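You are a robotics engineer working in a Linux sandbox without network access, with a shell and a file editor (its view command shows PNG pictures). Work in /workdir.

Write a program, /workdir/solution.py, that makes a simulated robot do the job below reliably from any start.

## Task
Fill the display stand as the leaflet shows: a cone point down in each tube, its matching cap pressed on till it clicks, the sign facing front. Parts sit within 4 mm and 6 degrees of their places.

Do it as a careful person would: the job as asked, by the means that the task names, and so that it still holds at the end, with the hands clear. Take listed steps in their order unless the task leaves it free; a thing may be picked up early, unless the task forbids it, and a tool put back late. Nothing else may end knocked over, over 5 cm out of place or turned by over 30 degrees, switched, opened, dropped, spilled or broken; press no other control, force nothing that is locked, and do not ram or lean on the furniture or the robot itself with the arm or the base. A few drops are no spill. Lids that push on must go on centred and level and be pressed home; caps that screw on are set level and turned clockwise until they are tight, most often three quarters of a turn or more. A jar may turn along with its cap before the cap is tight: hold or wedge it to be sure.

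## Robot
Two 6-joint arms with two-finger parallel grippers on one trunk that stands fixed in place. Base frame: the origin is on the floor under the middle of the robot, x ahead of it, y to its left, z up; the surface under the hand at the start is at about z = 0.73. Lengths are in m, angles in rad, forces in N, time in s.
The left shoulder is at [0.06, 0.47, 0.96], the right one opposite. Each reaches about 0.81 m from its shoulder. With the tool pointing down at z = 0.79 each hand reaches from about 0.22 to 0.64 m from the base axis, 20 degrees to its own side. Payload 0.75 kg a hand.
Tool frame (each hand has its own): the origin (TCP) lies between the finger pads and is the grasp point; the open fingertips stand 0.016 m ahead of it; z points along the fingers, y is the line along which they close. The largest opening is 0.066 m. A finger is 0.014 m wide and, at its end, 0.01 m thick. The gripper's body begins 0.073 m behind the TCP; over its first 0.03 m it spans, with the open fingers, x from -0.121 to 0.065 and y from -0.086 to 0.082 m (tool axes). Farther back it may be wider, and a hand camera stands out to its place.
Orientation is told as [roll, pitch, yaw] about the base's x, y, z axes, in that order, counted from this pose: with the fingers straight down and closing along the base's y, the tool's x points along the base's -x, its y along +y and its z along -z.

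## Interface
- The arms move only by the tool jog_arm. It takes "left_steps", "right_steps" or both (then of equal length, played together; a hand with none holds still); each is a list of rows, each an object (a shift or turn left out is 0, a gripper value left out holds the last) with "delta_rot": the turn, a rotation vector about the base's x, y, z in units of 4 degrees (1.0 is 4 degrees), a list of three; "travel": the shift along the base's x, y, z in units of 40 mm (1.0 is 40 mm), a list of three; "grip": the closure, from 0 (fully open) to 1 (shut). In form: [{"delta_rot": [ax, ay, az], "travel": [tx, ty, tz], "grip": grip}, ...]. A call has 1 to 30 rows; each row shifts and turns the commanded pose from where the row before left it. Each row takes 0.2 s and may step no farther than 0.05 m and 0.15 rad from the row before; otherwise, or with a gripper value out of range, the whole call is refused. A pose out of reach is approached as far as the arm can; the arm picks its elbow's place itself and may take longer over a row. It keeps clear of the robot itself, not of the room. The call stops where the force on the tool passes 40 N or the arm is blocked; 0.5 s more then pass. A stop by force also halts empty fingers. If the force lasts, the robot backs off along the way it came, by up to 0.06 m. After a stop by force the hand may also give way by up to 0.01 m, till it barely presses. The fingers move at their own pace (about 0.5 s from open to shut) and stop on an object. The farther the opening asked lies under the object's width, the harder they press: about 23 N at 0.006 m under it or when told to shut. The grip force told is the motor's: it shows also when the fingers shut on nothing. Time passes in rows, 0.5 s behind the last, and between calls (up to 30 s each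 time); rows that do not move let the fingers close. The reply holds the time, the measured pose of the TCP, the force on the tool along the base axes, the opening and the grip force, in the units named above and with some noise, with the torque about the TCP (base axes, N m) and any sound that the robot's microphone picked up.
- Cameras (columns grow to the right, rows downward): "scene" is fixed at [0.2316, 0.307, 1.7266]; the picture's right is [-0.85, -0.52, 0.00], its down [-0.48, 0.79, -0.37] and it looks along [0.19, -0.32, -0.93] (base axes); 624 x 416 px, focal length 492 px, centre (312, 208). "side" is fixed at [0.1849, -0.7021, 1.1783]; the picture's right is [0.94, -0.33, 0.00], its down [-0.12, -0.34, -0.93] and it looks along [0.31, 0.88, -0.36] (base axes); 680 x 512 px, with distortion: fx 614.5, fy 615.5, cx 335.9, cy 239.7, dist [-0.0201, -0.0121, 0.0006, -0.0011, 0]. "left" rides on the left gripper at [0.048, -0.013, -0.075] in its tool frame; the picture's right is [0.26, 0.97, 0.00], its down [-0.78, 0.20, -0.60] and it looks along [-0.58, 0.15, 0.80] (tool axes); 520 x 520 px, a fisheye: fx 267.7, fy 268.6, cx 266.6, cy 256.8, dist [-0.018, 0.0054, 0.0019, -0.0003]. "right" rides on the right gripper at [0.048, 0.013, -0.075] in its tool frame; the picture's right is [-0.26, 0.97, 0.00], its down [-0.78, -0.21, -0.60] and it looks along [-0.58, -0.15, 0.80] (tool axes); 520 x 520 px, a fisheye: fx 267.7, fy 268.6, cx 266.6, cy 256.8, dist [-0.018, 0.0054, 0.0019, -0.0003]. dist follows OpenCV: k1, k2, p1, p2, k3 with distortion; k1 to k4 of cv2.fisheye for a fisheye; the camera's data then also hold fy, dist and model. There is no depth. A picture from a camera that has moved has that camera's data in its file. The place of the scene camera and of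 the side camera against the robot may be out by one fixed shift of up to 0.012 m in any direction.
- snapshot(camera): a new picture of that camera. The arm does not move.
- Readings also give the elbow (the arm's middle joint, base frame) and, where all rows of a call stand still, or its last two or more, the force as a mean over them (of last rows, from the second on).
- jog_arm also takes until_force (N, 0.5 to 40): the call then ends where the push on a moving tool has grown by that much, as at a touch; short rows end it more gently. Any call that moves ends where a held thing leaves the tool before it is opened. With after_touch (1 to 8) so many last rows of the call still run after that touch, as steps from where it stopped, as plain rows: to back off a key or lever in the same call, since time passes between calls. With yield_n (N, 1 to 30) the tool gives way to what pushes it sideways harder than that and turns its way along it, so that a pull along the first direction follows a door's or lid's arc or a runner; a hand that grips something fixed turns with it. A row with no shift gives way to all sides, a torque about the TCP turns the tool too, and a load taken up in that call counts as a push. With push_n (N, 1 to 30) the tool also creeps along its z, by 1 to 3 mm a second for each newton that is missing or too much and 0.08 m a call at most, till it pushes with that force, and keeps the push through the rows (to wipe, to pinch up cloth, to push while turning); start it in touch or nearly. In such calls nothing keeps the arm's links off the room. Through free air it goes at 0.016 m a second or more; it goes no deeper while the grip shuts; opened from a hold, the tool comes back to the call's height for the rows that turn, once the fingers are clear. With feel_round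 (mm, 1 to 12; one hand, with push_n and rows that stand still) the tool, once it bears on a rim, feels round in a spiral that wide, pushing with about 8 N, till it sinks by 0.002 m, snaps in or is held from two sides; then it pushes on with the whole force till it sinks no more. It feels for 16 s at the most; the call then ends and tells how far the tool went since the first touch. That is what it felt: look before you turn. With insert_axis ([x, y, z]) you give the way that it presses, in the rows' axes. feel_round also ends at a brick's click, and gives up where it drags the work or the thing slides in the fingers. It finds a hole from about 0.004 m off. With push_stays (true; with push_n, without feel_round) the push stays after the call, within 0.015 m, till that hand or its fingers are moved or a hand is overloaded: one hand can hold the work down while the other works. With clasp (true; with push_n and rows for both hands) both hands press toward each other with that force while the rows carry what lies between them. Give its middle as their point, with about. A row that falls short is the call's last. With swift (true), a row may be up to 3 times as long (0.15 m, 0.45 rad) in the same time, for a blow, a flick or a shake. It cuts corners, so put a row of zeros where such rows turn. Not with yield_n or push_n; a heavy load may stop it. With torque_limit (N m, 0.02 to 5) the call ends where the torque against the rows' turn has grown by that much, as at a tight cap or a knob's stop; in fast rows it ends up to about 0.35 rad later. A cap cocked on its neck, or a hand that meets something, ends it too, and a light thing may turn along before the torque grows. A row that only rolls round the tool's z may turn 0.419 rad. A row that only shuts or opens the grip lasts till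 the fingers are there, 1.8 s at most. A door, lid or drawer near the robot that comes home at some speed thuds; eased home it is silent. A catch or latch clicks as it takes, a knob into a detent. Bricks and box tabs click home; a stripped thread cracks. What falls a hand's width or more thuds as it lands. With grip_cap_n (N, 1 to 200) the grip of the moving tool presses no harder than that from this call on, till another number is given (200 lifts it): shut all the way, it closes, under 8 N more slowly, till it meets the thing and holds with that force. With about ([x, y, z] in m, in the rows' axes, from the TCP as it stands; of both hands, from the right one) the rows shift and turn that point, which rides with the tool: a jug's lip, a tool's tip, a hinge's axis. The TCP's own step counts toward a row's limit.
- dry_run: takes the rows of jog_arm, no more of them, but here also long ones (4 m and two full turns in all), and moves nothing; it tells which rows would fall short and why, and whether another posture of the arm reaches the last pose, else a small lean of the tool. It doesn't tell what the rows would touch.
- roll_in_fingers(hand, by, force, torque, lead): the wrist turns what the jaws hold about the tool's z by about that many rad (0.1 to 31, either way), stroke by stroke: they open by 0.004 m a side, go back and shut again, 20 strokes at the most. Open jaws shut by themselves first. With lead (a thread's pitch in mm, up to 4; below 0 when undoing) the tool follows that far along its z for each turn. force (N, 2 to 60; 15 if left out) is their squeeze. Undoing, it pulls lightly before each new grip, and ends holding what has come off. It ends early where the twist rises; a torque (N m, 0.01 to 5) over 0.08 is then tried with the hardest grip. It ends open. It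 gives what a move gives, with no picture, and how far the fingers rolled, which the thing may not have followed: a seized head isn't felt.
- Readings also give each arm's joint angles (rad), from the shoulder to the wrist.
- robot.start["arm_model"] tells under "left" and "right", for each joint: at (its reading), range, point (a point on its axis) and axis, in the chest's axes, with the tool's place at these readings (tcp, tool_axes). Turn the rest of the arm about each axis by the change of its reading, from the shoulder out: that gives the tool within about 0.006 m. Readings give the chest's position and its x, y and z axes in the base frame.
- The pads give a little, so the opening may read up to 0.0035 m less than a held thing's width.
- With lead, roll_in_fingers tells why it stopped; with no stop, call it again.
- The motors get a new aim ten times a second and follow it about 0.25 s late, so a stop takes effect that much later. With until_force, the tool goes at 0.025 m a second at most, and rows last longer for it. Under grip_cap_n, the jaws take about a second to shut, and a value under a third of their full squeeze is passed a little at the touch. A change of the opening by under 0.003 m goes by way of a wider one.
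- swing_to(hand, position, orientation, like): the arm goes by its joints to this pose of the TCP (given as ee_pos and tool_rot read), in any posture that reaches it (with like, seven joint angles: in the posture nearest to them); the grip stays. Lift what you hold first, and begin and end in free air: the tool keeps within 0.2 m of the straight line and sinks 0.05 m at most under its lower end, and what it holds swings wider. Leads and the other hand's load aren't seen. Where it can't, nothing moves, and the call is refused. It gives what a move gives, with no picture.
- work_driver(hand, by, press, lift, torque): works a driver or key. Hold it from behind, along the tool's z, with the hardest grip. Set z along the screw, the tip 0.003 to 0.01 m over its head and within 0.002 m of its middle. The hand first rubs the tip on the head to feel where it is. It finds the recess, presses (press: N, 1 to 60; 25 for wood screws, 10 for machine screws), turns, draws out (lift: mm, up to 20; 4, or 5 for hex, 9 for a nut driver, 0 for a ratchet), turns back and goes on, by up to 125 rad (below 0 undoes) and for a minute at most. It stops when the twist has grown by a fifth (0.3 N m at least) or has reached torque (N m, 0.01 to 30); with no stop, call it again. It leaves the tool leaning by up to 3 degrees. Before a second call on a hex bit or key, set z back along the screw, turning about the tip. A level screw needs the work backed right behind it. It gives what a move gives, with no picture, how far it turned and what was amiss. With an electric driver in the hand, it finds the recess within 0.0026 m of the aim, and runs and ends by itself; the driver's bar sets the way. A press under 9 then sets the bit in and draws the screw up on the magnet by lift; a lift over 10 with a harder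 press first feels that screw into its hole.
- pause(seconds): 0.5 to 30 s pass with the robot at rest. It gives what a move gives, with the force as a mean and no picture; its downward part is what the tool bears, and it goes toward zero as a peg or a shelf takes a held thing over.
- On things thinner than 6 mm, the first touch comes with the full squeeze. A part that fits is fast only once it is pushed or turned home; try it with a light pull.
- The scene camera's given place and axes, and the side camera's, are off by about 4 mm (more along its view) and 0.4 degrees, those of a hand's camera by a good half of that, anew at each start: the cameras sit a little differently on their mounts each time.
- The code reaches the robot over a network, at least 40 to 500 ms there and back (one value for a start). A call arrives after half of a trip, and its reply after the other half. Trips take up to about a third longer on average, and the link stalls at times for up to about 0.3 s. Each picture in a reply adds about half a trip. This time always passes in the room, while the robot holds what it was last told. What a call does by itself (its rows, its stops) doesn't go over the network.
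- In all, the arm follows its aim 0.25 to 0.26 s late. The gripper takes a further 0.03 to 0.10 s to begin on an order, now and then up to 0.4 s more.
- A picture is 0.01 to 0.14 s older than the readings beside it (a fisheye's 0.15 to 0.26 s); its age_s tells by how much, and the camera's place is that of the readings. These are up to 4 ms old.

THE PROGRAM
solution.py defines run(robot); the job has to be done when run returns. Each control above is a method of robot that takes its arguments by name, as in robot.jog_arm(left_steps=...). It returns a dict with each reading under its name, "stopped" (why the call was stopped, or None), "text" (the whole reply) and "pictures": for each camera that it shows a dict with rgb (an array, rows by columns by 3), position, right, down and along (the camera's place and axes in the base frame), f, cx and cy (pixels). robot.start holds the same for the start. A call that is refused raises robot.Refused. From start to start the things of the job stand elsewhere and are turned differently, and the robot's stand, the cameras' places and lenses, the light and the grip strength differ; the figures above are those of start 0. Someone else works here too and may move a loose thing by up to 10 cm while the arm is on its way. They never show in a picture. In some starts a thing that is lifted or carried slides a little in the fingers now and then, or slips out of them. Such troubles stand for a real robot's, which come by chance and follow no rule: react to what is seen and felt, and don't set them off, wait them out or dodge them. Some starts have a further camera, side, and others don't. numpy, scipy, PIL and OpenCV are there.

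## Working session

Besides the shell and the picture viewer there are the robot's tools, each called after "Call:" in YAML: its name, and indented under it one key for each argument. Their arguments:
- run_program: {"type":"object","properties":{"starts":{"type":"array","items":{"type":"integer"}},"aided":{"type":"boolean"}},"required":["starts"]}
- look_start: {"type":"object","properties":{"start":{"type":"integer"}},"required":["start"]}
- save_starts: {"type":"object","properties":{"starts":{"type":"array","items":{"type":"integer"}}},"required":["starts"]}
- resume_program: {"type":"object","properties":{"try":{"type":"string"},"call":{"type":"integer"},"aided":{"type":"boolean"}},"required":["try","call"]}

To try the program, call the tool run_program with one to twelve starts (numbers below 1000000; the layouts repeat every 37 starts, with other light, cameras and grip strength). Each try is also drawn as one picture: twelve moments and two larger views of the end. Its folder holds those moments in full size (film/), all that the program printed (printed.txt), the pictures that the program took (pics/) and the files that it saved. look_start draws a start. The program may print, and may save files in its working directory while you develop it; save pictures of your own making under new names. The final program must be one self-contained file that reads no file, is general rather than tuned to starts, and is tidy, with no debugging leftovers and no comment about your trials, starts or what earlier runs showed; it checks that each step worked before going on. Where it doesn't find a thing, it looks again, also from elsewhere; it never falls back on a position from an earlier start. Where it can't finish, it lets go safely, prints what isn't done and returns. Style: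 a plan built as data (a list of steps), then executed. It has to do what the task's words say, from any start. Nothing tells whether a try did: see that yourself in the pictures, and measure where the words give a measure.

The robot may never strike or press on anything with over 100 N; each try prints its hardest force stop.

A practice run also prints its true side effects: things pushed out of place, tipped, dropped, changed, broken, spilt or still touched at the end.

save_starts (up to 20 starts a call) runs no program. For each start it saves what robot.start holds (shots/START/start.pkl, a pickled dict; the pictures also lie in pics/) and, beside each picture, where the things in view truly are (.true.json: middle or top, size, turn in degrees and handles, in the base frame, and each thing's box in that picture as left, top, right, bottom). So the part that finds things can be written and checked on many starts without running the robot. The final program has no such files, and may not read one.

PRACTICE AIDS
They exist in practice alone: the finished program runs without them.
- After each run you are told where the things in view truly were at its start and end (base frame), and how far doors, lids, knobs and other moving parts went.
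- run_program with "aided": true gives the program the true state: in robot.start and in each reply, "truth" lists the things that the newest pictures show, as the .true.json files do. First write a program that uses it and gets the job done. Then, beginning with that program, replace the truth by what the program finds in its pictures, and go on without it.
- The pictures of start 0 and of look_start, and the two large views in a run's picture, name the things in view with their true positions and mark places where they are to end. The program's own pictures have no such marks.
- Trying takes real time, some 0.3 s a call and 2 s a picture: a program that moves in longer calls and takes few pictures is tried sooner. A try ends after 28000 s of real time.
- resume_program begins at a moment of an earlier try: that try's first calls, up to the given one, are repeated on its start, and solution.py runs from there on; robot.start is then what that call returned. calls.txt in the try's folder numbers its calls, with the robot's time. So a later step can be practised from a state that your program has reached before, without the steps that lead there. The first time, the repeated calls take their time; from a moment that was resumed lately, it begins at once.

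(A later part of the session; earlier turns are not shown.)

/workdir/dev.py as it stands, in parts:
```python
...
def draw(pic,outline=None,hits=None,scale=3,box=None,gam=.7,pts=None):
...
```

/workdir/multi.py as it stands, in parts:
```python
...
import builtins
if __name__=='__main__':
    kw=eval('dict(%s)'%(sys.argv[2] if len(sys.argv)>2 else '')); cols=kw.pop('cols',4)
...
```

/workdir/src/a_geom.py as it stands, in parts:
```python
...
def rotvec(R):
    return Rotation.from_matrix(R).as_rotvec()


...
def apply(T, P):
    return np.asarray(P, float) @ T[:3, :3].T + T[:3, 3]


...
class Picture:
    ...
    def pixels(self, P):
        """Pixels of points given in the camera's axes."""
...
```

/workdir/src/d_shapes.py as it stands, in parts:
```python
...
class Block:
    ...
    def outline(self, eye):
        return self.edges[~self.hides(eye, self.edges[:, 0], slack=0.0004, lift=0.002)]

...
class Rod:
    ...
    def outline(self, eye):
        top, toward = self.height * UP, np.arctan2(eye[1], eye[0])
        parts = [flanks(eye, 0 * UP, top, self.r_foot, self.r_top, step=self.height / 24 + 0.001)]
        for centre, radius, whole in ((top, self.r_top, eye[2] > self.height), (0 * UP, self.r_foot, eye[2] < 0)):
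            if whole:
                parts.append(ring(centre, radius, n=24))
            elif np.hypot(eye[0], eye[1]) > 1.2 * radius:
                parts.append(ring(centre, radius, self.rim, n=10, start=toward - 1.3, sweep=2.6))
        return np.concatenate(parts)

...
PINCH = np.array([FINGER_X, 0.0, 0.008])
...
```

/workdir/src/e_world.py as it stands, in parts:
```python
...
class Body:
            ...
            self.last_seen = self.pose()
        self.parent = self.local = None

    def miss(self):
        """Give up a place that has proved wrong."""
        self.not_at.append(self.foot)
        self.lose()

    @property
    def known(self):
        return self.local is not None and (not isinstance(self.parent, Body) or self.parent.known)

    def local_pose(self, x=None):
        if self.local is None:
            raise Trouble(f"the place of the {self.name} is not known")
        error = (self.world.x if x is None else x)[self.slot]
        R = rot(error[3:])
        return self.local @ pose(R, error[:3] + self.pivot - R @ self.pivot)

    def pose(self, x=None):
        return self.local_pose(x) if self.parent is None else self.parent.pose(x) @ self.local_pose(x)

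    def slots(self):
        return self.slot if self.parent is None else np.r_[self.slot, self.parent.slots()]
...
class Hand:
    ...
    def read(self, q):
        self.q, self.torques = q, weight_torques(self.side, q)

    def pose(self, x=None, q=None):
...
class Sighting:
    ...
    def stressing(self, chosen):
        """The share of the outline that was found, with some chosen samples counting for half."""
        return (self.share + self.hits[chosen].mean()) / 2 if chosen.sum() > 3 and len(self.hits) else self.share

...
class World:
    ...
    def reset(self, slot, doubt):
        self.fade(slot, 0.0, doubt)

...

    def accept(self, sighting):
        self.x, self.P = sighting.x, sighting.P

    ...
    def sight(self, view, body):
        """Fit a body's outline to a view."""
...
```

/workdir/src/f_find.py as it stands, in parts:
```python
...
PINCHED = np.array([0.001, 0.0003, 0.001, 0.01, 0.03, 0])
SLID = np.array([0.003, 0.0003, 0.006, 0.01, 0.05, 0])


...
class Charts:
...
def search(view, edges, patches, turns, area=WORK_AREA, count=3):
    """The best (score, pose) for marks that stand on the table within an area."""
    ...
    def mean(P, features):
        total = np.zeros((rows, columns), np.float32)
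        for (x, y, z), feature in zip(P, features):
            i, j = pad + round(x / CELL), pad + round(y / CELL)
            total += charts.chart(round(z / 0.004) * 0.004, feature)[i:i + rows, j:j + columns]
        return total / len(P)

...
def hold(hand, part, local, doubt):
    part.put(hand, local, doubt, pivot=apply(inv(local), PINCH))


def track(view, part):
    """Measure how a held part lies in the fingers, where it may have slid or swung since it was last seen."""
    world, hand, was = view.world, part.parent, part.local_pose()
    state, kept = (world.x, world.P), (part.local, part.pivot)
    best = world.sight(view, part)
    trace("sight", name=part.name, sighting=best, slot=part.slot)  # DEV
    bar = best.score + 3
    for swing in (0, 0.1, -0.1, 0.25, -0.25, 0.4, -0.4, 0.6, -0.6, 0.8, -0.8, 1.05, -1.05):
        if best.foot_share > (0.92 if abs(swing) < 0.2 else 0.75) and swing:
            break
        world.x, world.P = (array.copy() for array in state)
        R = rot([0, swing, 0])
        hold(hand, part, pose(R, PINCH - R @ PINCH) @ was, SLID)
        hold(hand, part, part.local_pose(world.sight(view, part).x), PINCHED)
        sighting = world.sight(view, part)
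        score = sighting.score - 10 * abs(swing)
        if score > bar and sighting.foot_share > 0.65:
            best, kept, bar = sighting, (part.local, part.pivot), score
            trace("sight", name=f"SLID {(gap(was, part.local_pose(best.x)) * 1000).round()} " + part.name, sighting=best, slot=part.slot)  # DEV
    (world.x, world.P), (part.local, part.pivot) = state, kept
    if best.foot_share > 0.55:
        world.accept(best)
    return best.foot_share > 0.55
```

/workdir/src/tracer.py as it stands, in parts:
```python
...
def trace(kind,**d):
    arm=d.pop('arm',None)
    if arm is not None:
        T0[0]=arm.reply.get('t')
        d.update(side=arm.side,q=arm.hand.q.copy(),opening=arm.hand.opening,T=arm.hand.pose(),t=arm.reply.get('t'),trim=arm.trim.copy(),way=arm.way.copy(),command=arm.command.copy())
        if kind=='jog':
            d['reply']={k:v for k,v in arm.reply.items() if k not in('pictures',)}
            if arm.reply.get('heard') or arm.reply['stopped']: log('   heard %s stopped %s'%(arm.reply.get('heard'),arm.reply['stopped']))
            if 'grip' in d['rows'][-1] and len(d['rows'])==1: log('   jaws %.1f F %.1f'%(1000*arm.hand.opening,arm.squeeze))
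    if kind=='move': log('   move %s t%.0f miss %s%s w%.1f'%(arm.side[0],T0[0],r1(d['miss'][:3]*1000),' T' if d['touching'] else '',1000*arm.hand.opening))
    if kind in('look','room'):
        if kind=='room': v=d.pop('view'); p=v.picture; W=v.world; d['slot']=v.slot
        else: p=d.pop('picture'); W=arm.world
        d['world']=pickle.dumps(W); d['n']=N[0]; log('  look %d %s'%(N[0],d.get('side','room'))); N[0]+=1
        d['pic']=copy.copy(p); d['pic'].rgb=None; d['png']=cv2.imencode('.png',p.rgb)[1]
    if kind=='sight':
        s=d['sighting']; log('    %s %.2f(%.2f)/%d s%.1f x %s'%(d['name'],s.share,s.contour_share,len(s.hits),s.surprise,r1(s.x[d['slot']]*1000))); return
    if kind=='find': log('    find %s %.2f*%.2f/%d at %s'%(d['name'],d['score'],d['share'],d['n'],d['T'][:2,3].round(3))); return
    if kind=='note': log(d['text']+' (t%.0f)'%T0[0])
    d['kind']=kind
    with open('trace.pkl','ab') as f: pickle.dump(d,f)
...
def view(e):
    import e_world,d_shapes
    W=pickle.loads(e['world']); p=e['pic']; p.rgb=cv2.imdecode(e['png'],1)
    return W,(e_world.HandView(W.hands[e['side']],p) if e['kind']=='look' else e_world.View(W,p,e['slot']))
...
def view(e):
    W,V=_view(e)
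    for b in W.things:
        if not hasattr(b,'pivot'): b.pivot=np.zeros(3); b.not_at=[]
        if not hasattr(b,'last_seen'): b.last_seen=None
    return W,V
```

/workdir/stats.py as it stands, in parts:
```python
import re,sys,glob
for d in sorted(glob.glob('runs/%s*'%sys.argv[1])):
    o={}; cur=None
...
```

```bash
cd /workdir; python - <<'EOF'
import re,glob,numpy as np
for part in('tube','cone'):
  H=[]
  for d in sorted(glob.glob('runs/020*')):
    cur=None
    for l in open(d+'/log.txt'):
        if ' entered ' in l: cur=l.split()[0]
        if l.startswith('down') and cur==part: H.append([float(x) for x in re.search(r'\[(.*?)\]',l)[1].split()])
  H=np.array(H); print(part,np.sort(H[:,2]).round(1))
EOF
f() { grep -v "^    stand 0.[89]\|^    stand 1\|rack [01]\.[890]\|holder" | cut -c1-130; }; sed -n '/== stand a tube/,/== tell/p' runs/020_start145/log.txt | f | head -62
```

```text
tube [-0.6 -0.4 -0.4 -0.3 -0.2 -0.2 -0.2  0.1  0.2  0.2  0.3  0.3  0.3  0.4
  0.4  0.4  0.4  0.5  0.5  0.5  0.5  0.5  0.6  0.6  0.6  0.6  0.8  0.8
  0.9  0.9  0.9  1.   1.   1.1  1.1  1.1  1.1  1.2  1.2  1.2  1.2  1.3
  1.3  1.4  1.5  1.5  1.6  1.7  1.8  1.8  2.   2.   2.1  2.1  2.2  2.2
  2.6  3.8  4.1  4.6  4.6  5.1  6.2  7.   9.5 11.5]
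cone [-1.8 -1.2 -1.2 -1.1 -0.9 -0.9 -0.8 -0.5 -0.5 -0.5 -0.3 -0.3 -0.1  0.1
  0.2  0.3  0.3  0.4  0.4  0.5  0.5  0.6  0.6  0.7  0.7  0.8  0.8  0.8
  0.8  0.9  0.9  0.9  0.9  1.   1.1  1.2  1.2  1.2  1.2  1.3  1.4  1.4
  1.4  1.5  1.5  1.5  1.5  1.6  1.6  1.6  1.7  1.7  1.8  1.8  1.9  2.
  2.   2.5  2.9  4.1]
== stand a tube in hole 3 (t54)
fetch tube cost 0.03 left tilt 10 at [  0.   0. 103.] (t54)
   move l t60 miss -1.1 -0.4 -0.9 w32.7
  look 7 left
    tube 0.81(0.83)/54 s1.6 x 0.1 0.3 -0.1 -4.1 1.7 -0.0
   move l t63 miss 0.8 -0.5 0.6 w32.7
   jaws 17.9 F 18.1
   move l t68 miss -1.1 0.8 -0.9 w17.8
   move l t72 miss 1.4 0.2 -1.1 w17.8
  look 8 left
    tube 0.96(0.97)/55 s1.6 x 0.4 0.2 -1.3 -1.8 0.1 0.0
   move l t76 miss 0.6 -0.5 0.2 w17.8
  look 9 left
    cone rack 0.77(0.73)/47 s2.4 x -7.5 -9.8 -0.0 0.0 -0.0 26.0
    tube 0.91(0.91)/55 s0.5 x 0.5 0.2 -1.3 -0.9 0.3 0.0
   move l t80 miss 2.8 -1.6 8.5 T w17.8
tube entered [ 3.8 -3.5 21.1] mouth 27.8 inside 12.8 aside [-0.5  0.8  0. ] slant [-0.22  0.23  0.  ] (t80)
   move l t82 miss 0.3 0.8 -1.2 w17.8
  look 10 left
    tube 0.60(0.61)/55 s1.1 x 0.3 0.1 -1.1 -0.8 -0.6 -0.0
    SLID [ 3. -0. -1.  1. 27. -0.] tube 0.95(0.95)/55 s0.0 x 0.0 -0.0 -0.0 -0.0 0.2 0.0
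   move l t86 miss 1.7 -2.4 11.1 T w17.8
tube entered [ 3.  -4.7 23.6] mouth 27.8 inside 12.8 aside [-1.4  1.7  0. ] slant [-0.22  0.23  0.  ] (t86)
   move l t88 miss 0.7 -0.4 0.7 w17.8
  look 11 left
    tube 0.44(0.44)/55 s0.8 x -0.2 -0.0 0.2 -0.9 -0.8 -0.0
    SLID [ 5. -0. -3.  4. 45. -1.] tube 0.89(0.89)/56 s0.7 x -0.3 -0.0 0.5 -0.4 -2.6 0.0
   move l t92 miss 3.3 -5.1 12.6 T w17.8
tube entered [ 4.9 -7.7 25.1] mouth 27.8 inside 12.8 aside [ 0.4 -0.2  0. ] slant [-0.22  0.23  0.  ] (t92)
   move l t94 miss -0.0 0.2 -0.5 w17.8
  look 12 left
    tube 0.50(0.52)/56 s0.8 x -0.1 -0.1 0.3 0.8 -1.5 -0.0
    SLID [ 8.  0. -3. -2. 71.  1.] tube 0.93(0.92)/56 s0.0 x 0.0 -0.0 -0.0 0.2 0.4 0.0
   move l t98 miss 1.3 -1.1 3.3 T w17.8
tube entered [ 0.8 -2.1 16. ] mouth 27.8 inside 12.8 aside [-2.2  2.7  0. ] slant [-0.22  0.23  0.  ] (t98)
  look 13 left
    tube 0.90(0.91)/42 s1.2 x -0.1 0.0 0.1 1.1 1.2 -0.0
seen [ 0.8 -2.4 16.6] (t98)
   move l t101 miss 1.1 -1.3 1.3 T w17.8
down [ 1.1 -1.9  1.2] (t101)
   jaws 32.6 F 0.0
   move l t104 miss 0.6 -0.3 -0.0 w32.6
  look 14 left
    cone rack 0.79(0.72)/98 s1.4 x -6.5 -9.2 -0.0 -0.0 -0.0 30.9
    tube 0.92(0.96)/52 s1.5 x 0.0 -0.3 0.2 3.1 -2.9 0.0
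== stand a tube in hole 2 (t104)
fetch tube cost 0.05 left tilt 10 at [  0.   0. 103.] (t104)
   move l t106 miss -0.1 0.9 0.3 w32.6
   move l t110 miss -0.3 -1.5 0.3 w32.6
  look 15 left
    tube 0.74(0.80)/54 s0.7 x -0.1 0.2 -0.1 -1.4 -0.0 0.0
   move l t114 miss -0.1 -0.3 -0.3 w32.6
   jaws 17.7 F 17.4
   move l t119 miss -0.6 0.1 0.5 w17.7
   move l t123 miss -0.1 0.8 0.3 w17.7
  look 16 left
    tube 0.91(0.90)/55 s0.3 x 0.1 0.1 0.1 -1.1 -3.4 0.0
   move l t126 miss -1.8 -2.0 0.0 w17.7
  look 17 left
    tube 0.93(0.93)/55 s0.5 x -0.1 0.0 0.3 -0.8 -4.4 0.0
   move l t130 miss 2.1 -4.8 11.8 T w17.8
tube entered [ 3.7 -6.6 24.3] mouth 27.8 inside 12.8 aside [-0.4  0.9  0. ] slant [-0.16  0.28  0.  ] (t130)
```

```bash
cd /workdir && python - <<'EOF'
def sub(path, old, new):
    s=open(path).read()
    assert s.count(old)==1, (path, s.count(old), old[:60])
    open(path,'w').write(s.replace(old,new))
s=open('src/f_find.py').read()
a=s.index('def track(')
s=s[:a]+'''def track(view, part, knocked=False):
    """Measure how a held part lies in the fingers. A knock swings it easily; that it has slid needs clear proof."""
    world, hand, was = view.world, part.parent, part.local_pose()
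    x, P = world.x, world.P

    def rate(sighting):
        swing = rotvec(was[:3, :3].T @ part.local_pose(sighting.x)[:3, :3])[1]
        return sighting.score + np.sum(sighting.hits[sighting.foot] - 0.6) - (15 if knocked else 60) * abs(swing)

    sighting = world.sight(view, part)
    trace("sight", name=part.name, sighting=sighting, slot=part.slot)  # DEV
    best = rate(sighting), sighting, part.local, part.pivot
    for swing, doubt, proof in SHIFTS:
        if best[1].foot_share > (0.9 if abs(swing) < 0.2 and doubt is SWUNG else 0.8):
            continue
        world.x, world.P = x.copy(), P.copy()
        R = rot([0, swing, 0])
        hold(hand, part, pose(R, PINCH - R @ PINCH) @ was, doubt)
        sighting = world.sight(view, part)
        if rate(sighting) - proof > best[0] and sighting.foot_share > 0.7:
            best = rate(sighting) - proof, sighting, part.local, part.pivot
            trace("sight", name=f"{'SLID' if doubt is SLID else 'SWUNG'} {(gap(was, part.local_pose(sighting.x)) * 1000).round()} " + part.name, sighting=sighting, slot=part.slot)  # DEV
    world.x, world.P = x, P
    _, sighting, part.local, part.pivot = best
    if sighting.foot_share > 0.5:
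        world.accept(sighting)
    return sighting.foot_share > 0.5
'''
s=s.replace('''SLID = np.array([0.003, 0.0003, 0.006, 0.01, 0.05, 0])
''','''SWUNG = np.array([0.0008, 0.0003, 0.0008, 0.01, 0.04, 0])
SLID = np.array([0.002, 0.0003, 0.006, 0.01, 0.04, 0])
SHIFTS = [(swing, SWUNG, 2) for swing in (0, 0.1, -0.1, 0.2, -0.2, 0.32, -0.32, 0.45, -0.45, 0.6, -0.6)] + [(0, SLID, 9)]
''')
open('src/f_find.py','w').write(s)
sub('src/e_world.py','''    @property
    def foot_share(self):
        return self.stressing(self.points[:, 2] < 0.002)
''','''    @property
    def foot(self):
        return self.points[:len(self.hits), 2] < 0.002

    @property
    def foot_share(self):
        return self.stressing(self.foot)
''')
sub('src/d_shapes.py','step=self.height / 24 + 0.001)','step=0.005)')
EOF
cat > held.py <<'EOF'
from exp import *
import tracer,builtins,pickle
def carries(run):
    out=[]; last=None; touched=False
    for e in tracer.read(run):
        if e['kind']=='move' and e['touching']: touched=True
        if e['kind']!='look': continue
        W=pickle.loads(e['world']); b=[(i,b) for i,b in enumerate(W.things) if isinstance(b.parent,Hand) and b.parent.side==e['side']]
        if not b: continue
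        if (b[0][0],e['side'])!=last: last=b[0][0],e['side']; out.append((b[0][1].name,b[0][0],[])); touched=False
        out[-1][2].append((touched,e)); touched=False
    return out
def replay(c,show=None):
    name,i,L=c; o=[]; keep=None; ims=[]
    for touched,e in L:
        W,V=tracer.view(e); b=W.things[i]
        if keep is None: T0=b.local_pose()
        else:
            b.local,b.pivot,x,P=keep; W.reset(b.slot,np.zeros(6)); W.x[b.slot]=x; W.P[np.ix_(b.slot,b.slot)]=P
        N=[]; builtins.trace=lambda k,**d:N.append(d)
        ok=track(V,b,touched); keep=b.local,b.pivot,W.x[b.slot].copy(),W.P[np.ix_(b.slot,b.slot)].copy()
        T=b.local_pose(); d=apply(inv(T0),PINCH)-apply(inv(T),PINCH); s=N[-1]['sighting']
        o.append(dict(n=e['n'],touched=touched,ok=ok,kind=N[-1]['name'][:2] if len(N)>1 else '',swing=rotvec(T0[:3,:3].T@T[:3,:3])[1],d=d,share=s.share,foot=s.hits[s.foot].mean() if s.foot.any() else -1))
        if show is not None and e['n'] in show:
            px=V.picture.pixels(s.outline[:,0]); c0=(px.min(0)+px.max(0))/2; half=110; x0,y0=np.clip(c0-half,0,520-2*half).astype(int)
            im=draw(V.picture,pts=np.zeros((0,2)),scale=2,box=(x0,y0,x0+2*half,y0+2*half),gam=.8)
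            for p,hit in zip(px,s.hits): cv2.circle(im,tuple(int(v) for v in (p-[x0,y0]+.5)*2),1,(0,255,0) if hit else (0,0,255),-1)
            cv2.putText(im,str(e['n']),(5,20),0,.6,(0,255,255),2); ims.append(im)
    return (o,ims) if show is not None else o
def fmt(r): return '%s%d:%s%.0f/%.1f,%.1f(%.0f,%.0f)%s'%('*' if r['touched'] else '',r['n'],r['kind'],1000*r['swing'],1000*r['d'][0],1000*r['d'][2],10*r['share'],10*r['foot'],'' if r['ok'] else '?')
def job(a):
    run,names=a
    return [(run[-3:],c[0],replay(c)) for c in carries(run) if c[0].split()[-1] in names]
if __name__=='__main__':
    from multiprocessing import Pool
    runs=sorted(sum([glob.glob('runs/%s*'%r) for r in sys.argv[1].split(',')],[]))
    R=sum(Pool(2).map(job,[(r,sys.argv[2]) for r in runs]),[]); pickle.dump(R,open('/tmp/replay.pkl','wb'))
    first=np.array([[r[2][0]['swing'],*r[2][0]['d']] for r in R]); print(len(R),'first look mean/sd',first.mean(0).round(4),first.std(0).round(4))
    for run,name,o in R:
        if any(not r['ok'] or r['kind']=='SL' or abs(r['d'][2])>.0025 or (not r['touched'] and abs(r['swing']-p)>.04) for r,p in zip(o,[0]+[r['swing'] for r in o])): print(run,name,' '.join(map(fmt,o[:9])))
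EOF
time python held.py 019,020 tube
```

```text
140 first look mean/sd [-0.0018  0.0003  0.0001  0.0001] [0.0084 0.0007 0.0001 0.0007]
100 tube 25:0/0.0,0.0(8,2)? 26:-5/0.0,0.6(9,10)
102 tube 22:0/0.0,0.0(7,1)? 23:5/0.5,-0.1(9,10)
102 tube 27:0/0.0,0.0(7,0)? 28:10/0.9,-0.1(8,10) *29:SW29/1.2,-0.3(8,10)
102 tube 32:0/0.0,0.0(7,0)? 33:2/0.6,-0.1(8,10) *34:SW30/0.9,-0.1(8,10) *35:SW60/0.9,-0.1(8,10) *36:SW74/0.8,-0.1(8,10)
103 tube 21:0/0.0,0.0(7,2)? 22:1/0.3,-0.4(8,10)
103 tube 26:0/0.0,0.0(5,4)? 27:0/0.0,0.0(6,2)? 28:5/2.3,0.2(7,10)
104 tube 21:SL-13/-0.2,-3.1(8,6) 22:-13/-0.4,-3.0(8,10)
104 tube 26:0/0.0,0.0(7,0)? 27:-4/-0.1,-0.8(8,10)
104 tube 31:0/0.0,0.0(7,0)? 32:-1/-0.1,-0.3(8,10) *33:SW16/0.4,-0.8(9,10)
109 tube 8:0/0.0,0.0(6,0)? 9:-0/1.5,-0.5(7,10) *10:SW67/2.0,-1.4(8,10) *11:SW79/2.6,-0.7(8,10) *12:SW102/3.5,-1.4(9,10) *13:108/3.9,-1.5(9,10) *14:108/3.9,-1.5(7,1)? 15:113/4.1,-1.6(8,9) *16:112/4.2,-1.7(8,9)
111 tube 20:0/0.0,0.0(7,2)? 21:0/1.2,0.1(9,10)
123 tube 26:-0/-0.3,0.1(6,8) 27:-0/-0.3,0.1(5,0)? 28:5/0.3,-0.2(7,10) *29:8/0.6,-0.3(8,-10)
124 tube 32:0/0.0,0.0(7,1)? 33:SW-18/-0.7,-0.2(10,-10) *34:SW-102/-0.3,-0.0(8,-10)
125 tube 8:0/0.0,0.0(7,0)? 9:-6/0.7,-0.2(9,10) *10:SW13/1.0,-0.2(8,-10)
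125 tube 13:0/0.0,0.0(6,0)? 14:1/1.0,-0.3(8,10) *15:SW-23/1.1,-0.6(8,-10)
125 tube 18:0/0.0,0.0(7,0)? 19:-5/0.7,0.6(8,10) *20:SW-32/0.7,0.5(8,-10)
129 tube 8:SW-25/-0.4,-0.8(7,10) 9:SL11/4.5,-4.2(8,10) 10:SW24/5.8,-4.2(6,10) 11:SW30/6.6,-5.1(7,10) 12:32/7.1,-5.5(7,10) 13:SW26/6.2,-4.9(7,10) *14:SW48/5.6,-4.4(8,-10)
132 tube 8:0/0.0,0.0(6,3)? 9:13/0.1,-0.1(6,4) 10:13/0.1,-0.1(7,1)? 13:13/0.1,-0.1(7,1)? 14:13/0.1,-0.1(6,1)? 16:13/0.1,-0.1(6,0)? 17:13/0.1,-0.1(6,0)? 20:13/0.1,-0.1(4,2)? 21:13/0.1,-0.1(4,0)?
134 tube 20:11/0.8,-1.2(8,10) 21:15/1.4,-1.5(8,10) 22:SW31/1.2,-1.8(8,10) *23:SW35/0.3,-3.4(9,10) *24:34/-0.1,-3.4(10,-10)
134 tube 28:0/0.0,0.0(6,2)? 29:-3/1.4,1.0(7,4)
134 tube 41:-5/-0.5,-0.4(7,8) 42:-5/-0.5,-0.4(5,0)? 43:SW18/0.0,1.0(8,10) *44:SW-70/0.0,0.4(8,-10)
134 tube 47:10/0.6,0.2(8,10) 48:6/0.3,0.2(8,10) *49:SW32/-0.5,-0.8(9,8) *50:SW197/-1.0,-0.6(9,10) *51:SW193/-2.0,-1.2(8,10) *52:SW169/-2.3,-3.1(8,7) *53:SW192/-2.3,-3.3(9,5) *54:198/-2.2,-3.3(9,3) *55:SW289/-2.2,-1.9(8,-10)
147 tube 25:SW-1/0.5,1.1(7,10) 26:-2/0.5,1.3(7,10) 27:-2/0.4,1.3(8,10) *28:SW12/1.1,2.6(9,-10)
real	1m45.359s
user	3m15.057s
sys	0m3.376s
```

```bash
cd /workdir; ls; wc -l src/*; cat src/i_cell.py
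```

```text
__pycache__
build.py
calib.pkl
calib2.pkl
caps.pkl
dev.py
devsol.py
dump.py
e1.py
exp.py
geomfit.py
held.py
mont.py
multi.py
pics
plot.py
runs
shots
show.py
solution.py
src
src_bak1
src_bak2
start0
stats.py
t1.py
t10.py
t11.py
t12.py
t13.py
t14.py
t15.py
t16.py
t17.py
t18.py
t19.py
t2.py
t20.py
t21.py
t22.py
t23.py
t24.py
t25.py
t26.py
t27.py
t28.py
t29.py
t3.py
t30.py
t31.py
t32.py
t33.py
t34.py
t35.py
t36.py
t37.py
t38.py
t39.py
t4.py
t40.py
t41.py
t42.py
t43.py
t44.py
t45.py
t46.py
t47.py
t48.py
t49.py
t5.py
t50.py
t51.py
t52.py
t53.py
t54.py
t55.py
t56.py
t57.py
t58.py
t6.py
t7.py
t8.py
t9.py
truth.py
v
      0 src/__pycache__
    149 src/a_geom.py
     73 src/b_kin.py
    166 src/c_edges.py
    177 src/d_shapes.py
    339 src/e_world.py
    198 src/f_find.py
    188 src/g_arm.py
    324 src/h_plan.py
    210 src/i_cell.py
    430 src/j_job.py
     45 src/tracer.py
   2299 total
from h_plan import *  # DEV

# ------------------------------------------------- getting about and looking

PARK = {side: pose(TOOL_DOWN, [0.25, -0.47 * SIDE[side], 1.03]) for side in SIDE}
LOOKOUTS = [(0.42, 0.15), (0.45, -0.15), (0.3, 0.3), (0.26, 0.1), (0.58, 0.25), (0.3, -0.25), (0.6, -0.1), (0.3, -0.05)]
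NUDGED = np.array([0.0007, 0.0007, 0, 0, 0, 0.008])
SHOVED = np.array([0.005, 0.005, 0, 0, 0, 0.05])


def rest(part, base, place):
    """Note a part in a seat, with the play that it has there."""
    if part.shape is CONE and base.shape is TUBE:
        part.put(base, place, [0.001, 0.001, 0.0005, 0.03, 0.03, 0], pivot=CONE.height * UP)
    else:
        lean = 0.004 if part.shape is TUBE else 0.012
        part.put(base, place, [0.0004, 0.0004, 0.0005, lean, lean, 0])


class Cell:
    """The robot and the things on its table."""

    def __init__(self, robot):
        self.robot = robot
        self.world = world = World()
        self.arms = {side: Arm(robot, world, side) for side in SIDE}
        self.cameras = {name: world.allot([0.008] * 3 + [0.005] * 3)
                        for name in ("scene", "side") if name in robot.start["pictures"]}
        self.stand, self.leaflet = Body(world, "stand", STAND), Body(world, "leaflet", LEAFLET)
        self.cone_rack, self.tube_rack = Body(world, "cone rack", CONE_RACK), Body(world, "tube rack", TUBE_RACK)
        self.holder = Body(world, "sign holder", SIGN_HOLDER)
        self.blocks = [self.stand, self.cone_rack, self.tube_rack, self.holder]
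        self.parts = [Body(world, colour + " cap", CAP, colour) for colour in COLOURS * 2]
        for rack, name, shape in ((self.tube_rack, "tube", TUBE), (self.cone_rack, "cone", CONE), (self.holder, "sign", SIGN)):
            for seat in rack.shape.seats:
                self.parts.append(Body(world, name, shape))
                rest(self.parts[-1], rack, pose(None, seat))
        self.sign, self.colours = self.parts[-1], None

    def other(self, arm):
        return next(other for other in self.arms.values() if other is not arm)

    def held(self, arm):
        return next((part for part in self.parts if part.parent is arm.hand), None)

    def hulls(self, arm):
        part = self.held(arm)
        return loaded(part.shape, part.local_pose()) if part else hand_solid(round(arm.hand.opening, 3))

    def rise(self, arm):
        T = arm.hand.pose()
        high = Room(self.world).raised(T, self.hulls(arm))
        if high[2, 3] > T[2, 3] + 0.003:
            arm.move(high)

    def cross(self, arm, goal, opening=None):
        """Rise, and cross over everything to a tool pose."""
        other = self.other(arm)
        self.rise(arm)
        room = Room(self.world, more=wire(other.hand.pose(), self.hulls(other)))
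        arm.follow(plan_route(room, arm, goal, self.hulls(arm)), opening=opening)

    def park(self, arm):
        if extent(gap(PARK[arm.side], arm.hand.pose())) > 0.06:
            self.cross(arm, PARK[arm.side])

    def park_both(self):
        for arm in sorted(self.arms.values(), key=lambda arm: SIDE[arm.side] * arm.hand.pose()[1, 3]):
            self.park(arm)

    def travel(self, arm, goal, opening=None):
        """Cross to a tool pose once the other arm has made way."""
        self.park(self.other(arm))
        self.cross(arm, goal, opening)

    def check(self, view, body, least, samples=20):
        """Narrow a body's place by a view. False where it isn't there, None where too little of it is in view."""
        sighting = self.world.sight(view, body)
        trace("sight", name=body.name, sighting=sighting, slot=body.slot)  # DEV
        if len(sighting.hits) < samples:
            return None
        if sighting.contour_share < least or sighting.surprise > 5:
            return False
        self.world.accept(sighting)
        return True

    def observe(self, arm, focus=None):
        """Take a picture with a hand's camera and correct it by the blocks nearby; the focus has to be in its place."""
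        view = arm.look()
        eye = view.camera()[:3, 3]
        for block in sorted(self.blocks, key=lambda b: b is not focus):
            if not block.known or (block is not focus and np.linalg.norm(block.foot - eye) > 0.3):
                continue
            if self.check(view, block, 0.7, samples=40) is False and block is focus:
                self.world.loosen(block.slot, SHOVED)
                self.world.loosen(arm.hand.stray, 4 * arm.hand.stray_doubt)
                if not self.check(view, block, 0.7):
                    self.refind(view, block)
        return view

    def refind(self, view, body):
        """Seek a body near the place that it has gone from."""
        area = around(body.foot, 0.13)
        body.miss()
        find(view, body, area)
        raise Trouble(f"the {body.name} is not where it was")

    def view_of(self, arm, point, far, turn=0.0, tilt=0.0, focus=None, subject=None):
        """A picture of a point from about this far; None where the arm can't get one."""
        T = plan_view(Room(self.world), arm.hand, point, far, turn, tilt, subject)
        if T is None:
            return None
        self.travel(arm, T, opening=None if self.held(arm) else FULL_OPENING)
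        return self.observe(arm, focus)

    def arms_near(self, part):
        return sorted(self.arms.values(), key=lambda arm: np.linalg.norm(arm.hand.pose()[:3, 3] - part.top))

    def close_views(self, part, focus, tilt):
        """Pictures of a part from several sides, by the hand that is nearer to it first."""
        for arm, turn in itertools.product(self.arms_near(part), (0.0, 0.7, -0.7)):
            view = self.view_of(arm, part.top, 0.1, turn, tilt, focus, subject=part)
            if view:
                yield view

    def nearer_arm(self, point):
        return self.arms["left" if point[1] > 0 else "right"]

    def views(self):
        """Pictures of the table: from the fixed cameras with the arms parked, then from the hands' lookouts."""
        self.park_both()
        for name, slot in self.cameras.items():
            view = View(self.world, Picture(self.robot.snapshot(camera=name)["pictures"][name]), slot)
            trace("room", view=view)  # DEV
            for block in self.blocks:
                if block.known:
                    self.check(view, block, 0.7)
            yield view
        for spot in LOOKOUTS:
            view = self.view_of(self.nearer_arm(spot), np.r_[spot, TABLE], 0.28)
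            if view:
                yield view

    def seek(self, bodies, enough=all):
        """Look about till all (or any) of these bodies are known."""
        views = self.views()
        while not enough(body.known for body in bodies):
            view = next(views, None)
            if view is None:
                raise Trouble("not found: " + ", ".join(body.name for body in bodies if not body.known))
            for body in bodies:
                if not body.known:
                    find(view, body)

    def survey(self):
        """Find everything on the table and read the leaflet's plan of the stand."""
        needed = self.blocks[:3] + [self.leaflet, self.holder]
        for view in self.views():
            for body in needed + [part for part in self.parts if part.shape is CAP]:
                if not body.known:
                    find(view, body)
            if self.leaflet.known and not self.colours:
                spots = LEAFLET.dots[:, None] + 0.003 * ALL_WAYS
                colours = [colour_at(view, apply(self.leaflet.pose(), P)) for P in spots]
                self.colours = colours if all(colours.count(colour) == 2 for colour in COLOURS) else None
            if self.colours and all(body.known for body in needed):
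                return
        raise Trouble("not found: " + (", ".join(body.name for body in needed if not body.known) or "the leaflet's plan"))

    def calibrate(self, side):
        """Learn how far an arm's readings are out, from views of the stand."""
        arm, seen = self.arms[side], 0
        for far, turn, tilt in ((0.2, 0, 0.1), (0.15, 0.5, 0.3), (0.13, -0.4, 0.5), (0.2, 0.3, 0.0), (0.16, -0.2, 0.2)):
            view = self.view_of(arm, self.stand.top, far, turn, tilt, focus=self.stand)
            if view and seen == 0:
                self.world.accept(self.world.sight_fingers(view))
            seen += view is not None
            if seen == 3:
                return
        raise Trouble(f"the {side} hand can't get a view of the stand")

    def sort_cones(self):
        """Tell the colours of the cones in their rack."""
        cones, rack = [part for part in self.parts if part.shape is CONE], self.cone_rack
        for turn, tilt in ((0, 0.3), (0.6, 0.4), (-0.6, 0.4)):
            view = self.view_of(self.nearer_arm(rack.foot), rack.top + 0.04 * UP, 0.15, turn, tilt, focus=rack)
            for cone in cones if view else ():
                cone.colour = cone_colour(view, cone) or cone.colour
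            if all(sum(cone.colour == colour for cone in cones) == 2 for colour in COLOURS):
                return
        raise Trouble("the cones' colours can't be told")

    def read_sign(self):
        """Turn the sign's own axes so that its printed face is the front (-y)."""
        sign, prints = self.sign, {}
        arm = self.nearer_arm(sign.foot)
        toward = sign.foot - SHOULDER[arm.side]
        turn = wrap(2 * (yaw_of(sign.pose()) + np.pi / 2 - np.arctan2(toward[1], toward[0]))) / 2
        for more, tilt in ((0, 0.6), (-np.pi * np.sign(turn), 0.0)):
            view = self.view_of(arm, sign.top, 0.1, turn + more, tilt, focus=self.holder)
            if view and self.check(view, sign, 0.55):
                side = np.sign(apply(inv(sign.pose()), view.camera()[:3, 3])[1])
                prints[side] = print_share(view, sign, side)
                trace("note", text=f"print {side} {prints[side]:.3f}")  # DEV
                if prints[side] > 0.05:
                    break
        if not prints:
            raise Trouble("the sign's faces can't be seen")
        if prints.get(1, 0.02) > prints.get(-1, 0.02):
            rest(sign, sign.parent, spun(sign.local_pose(), np.pi))wc: src/__pycache__: Is a directory
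```

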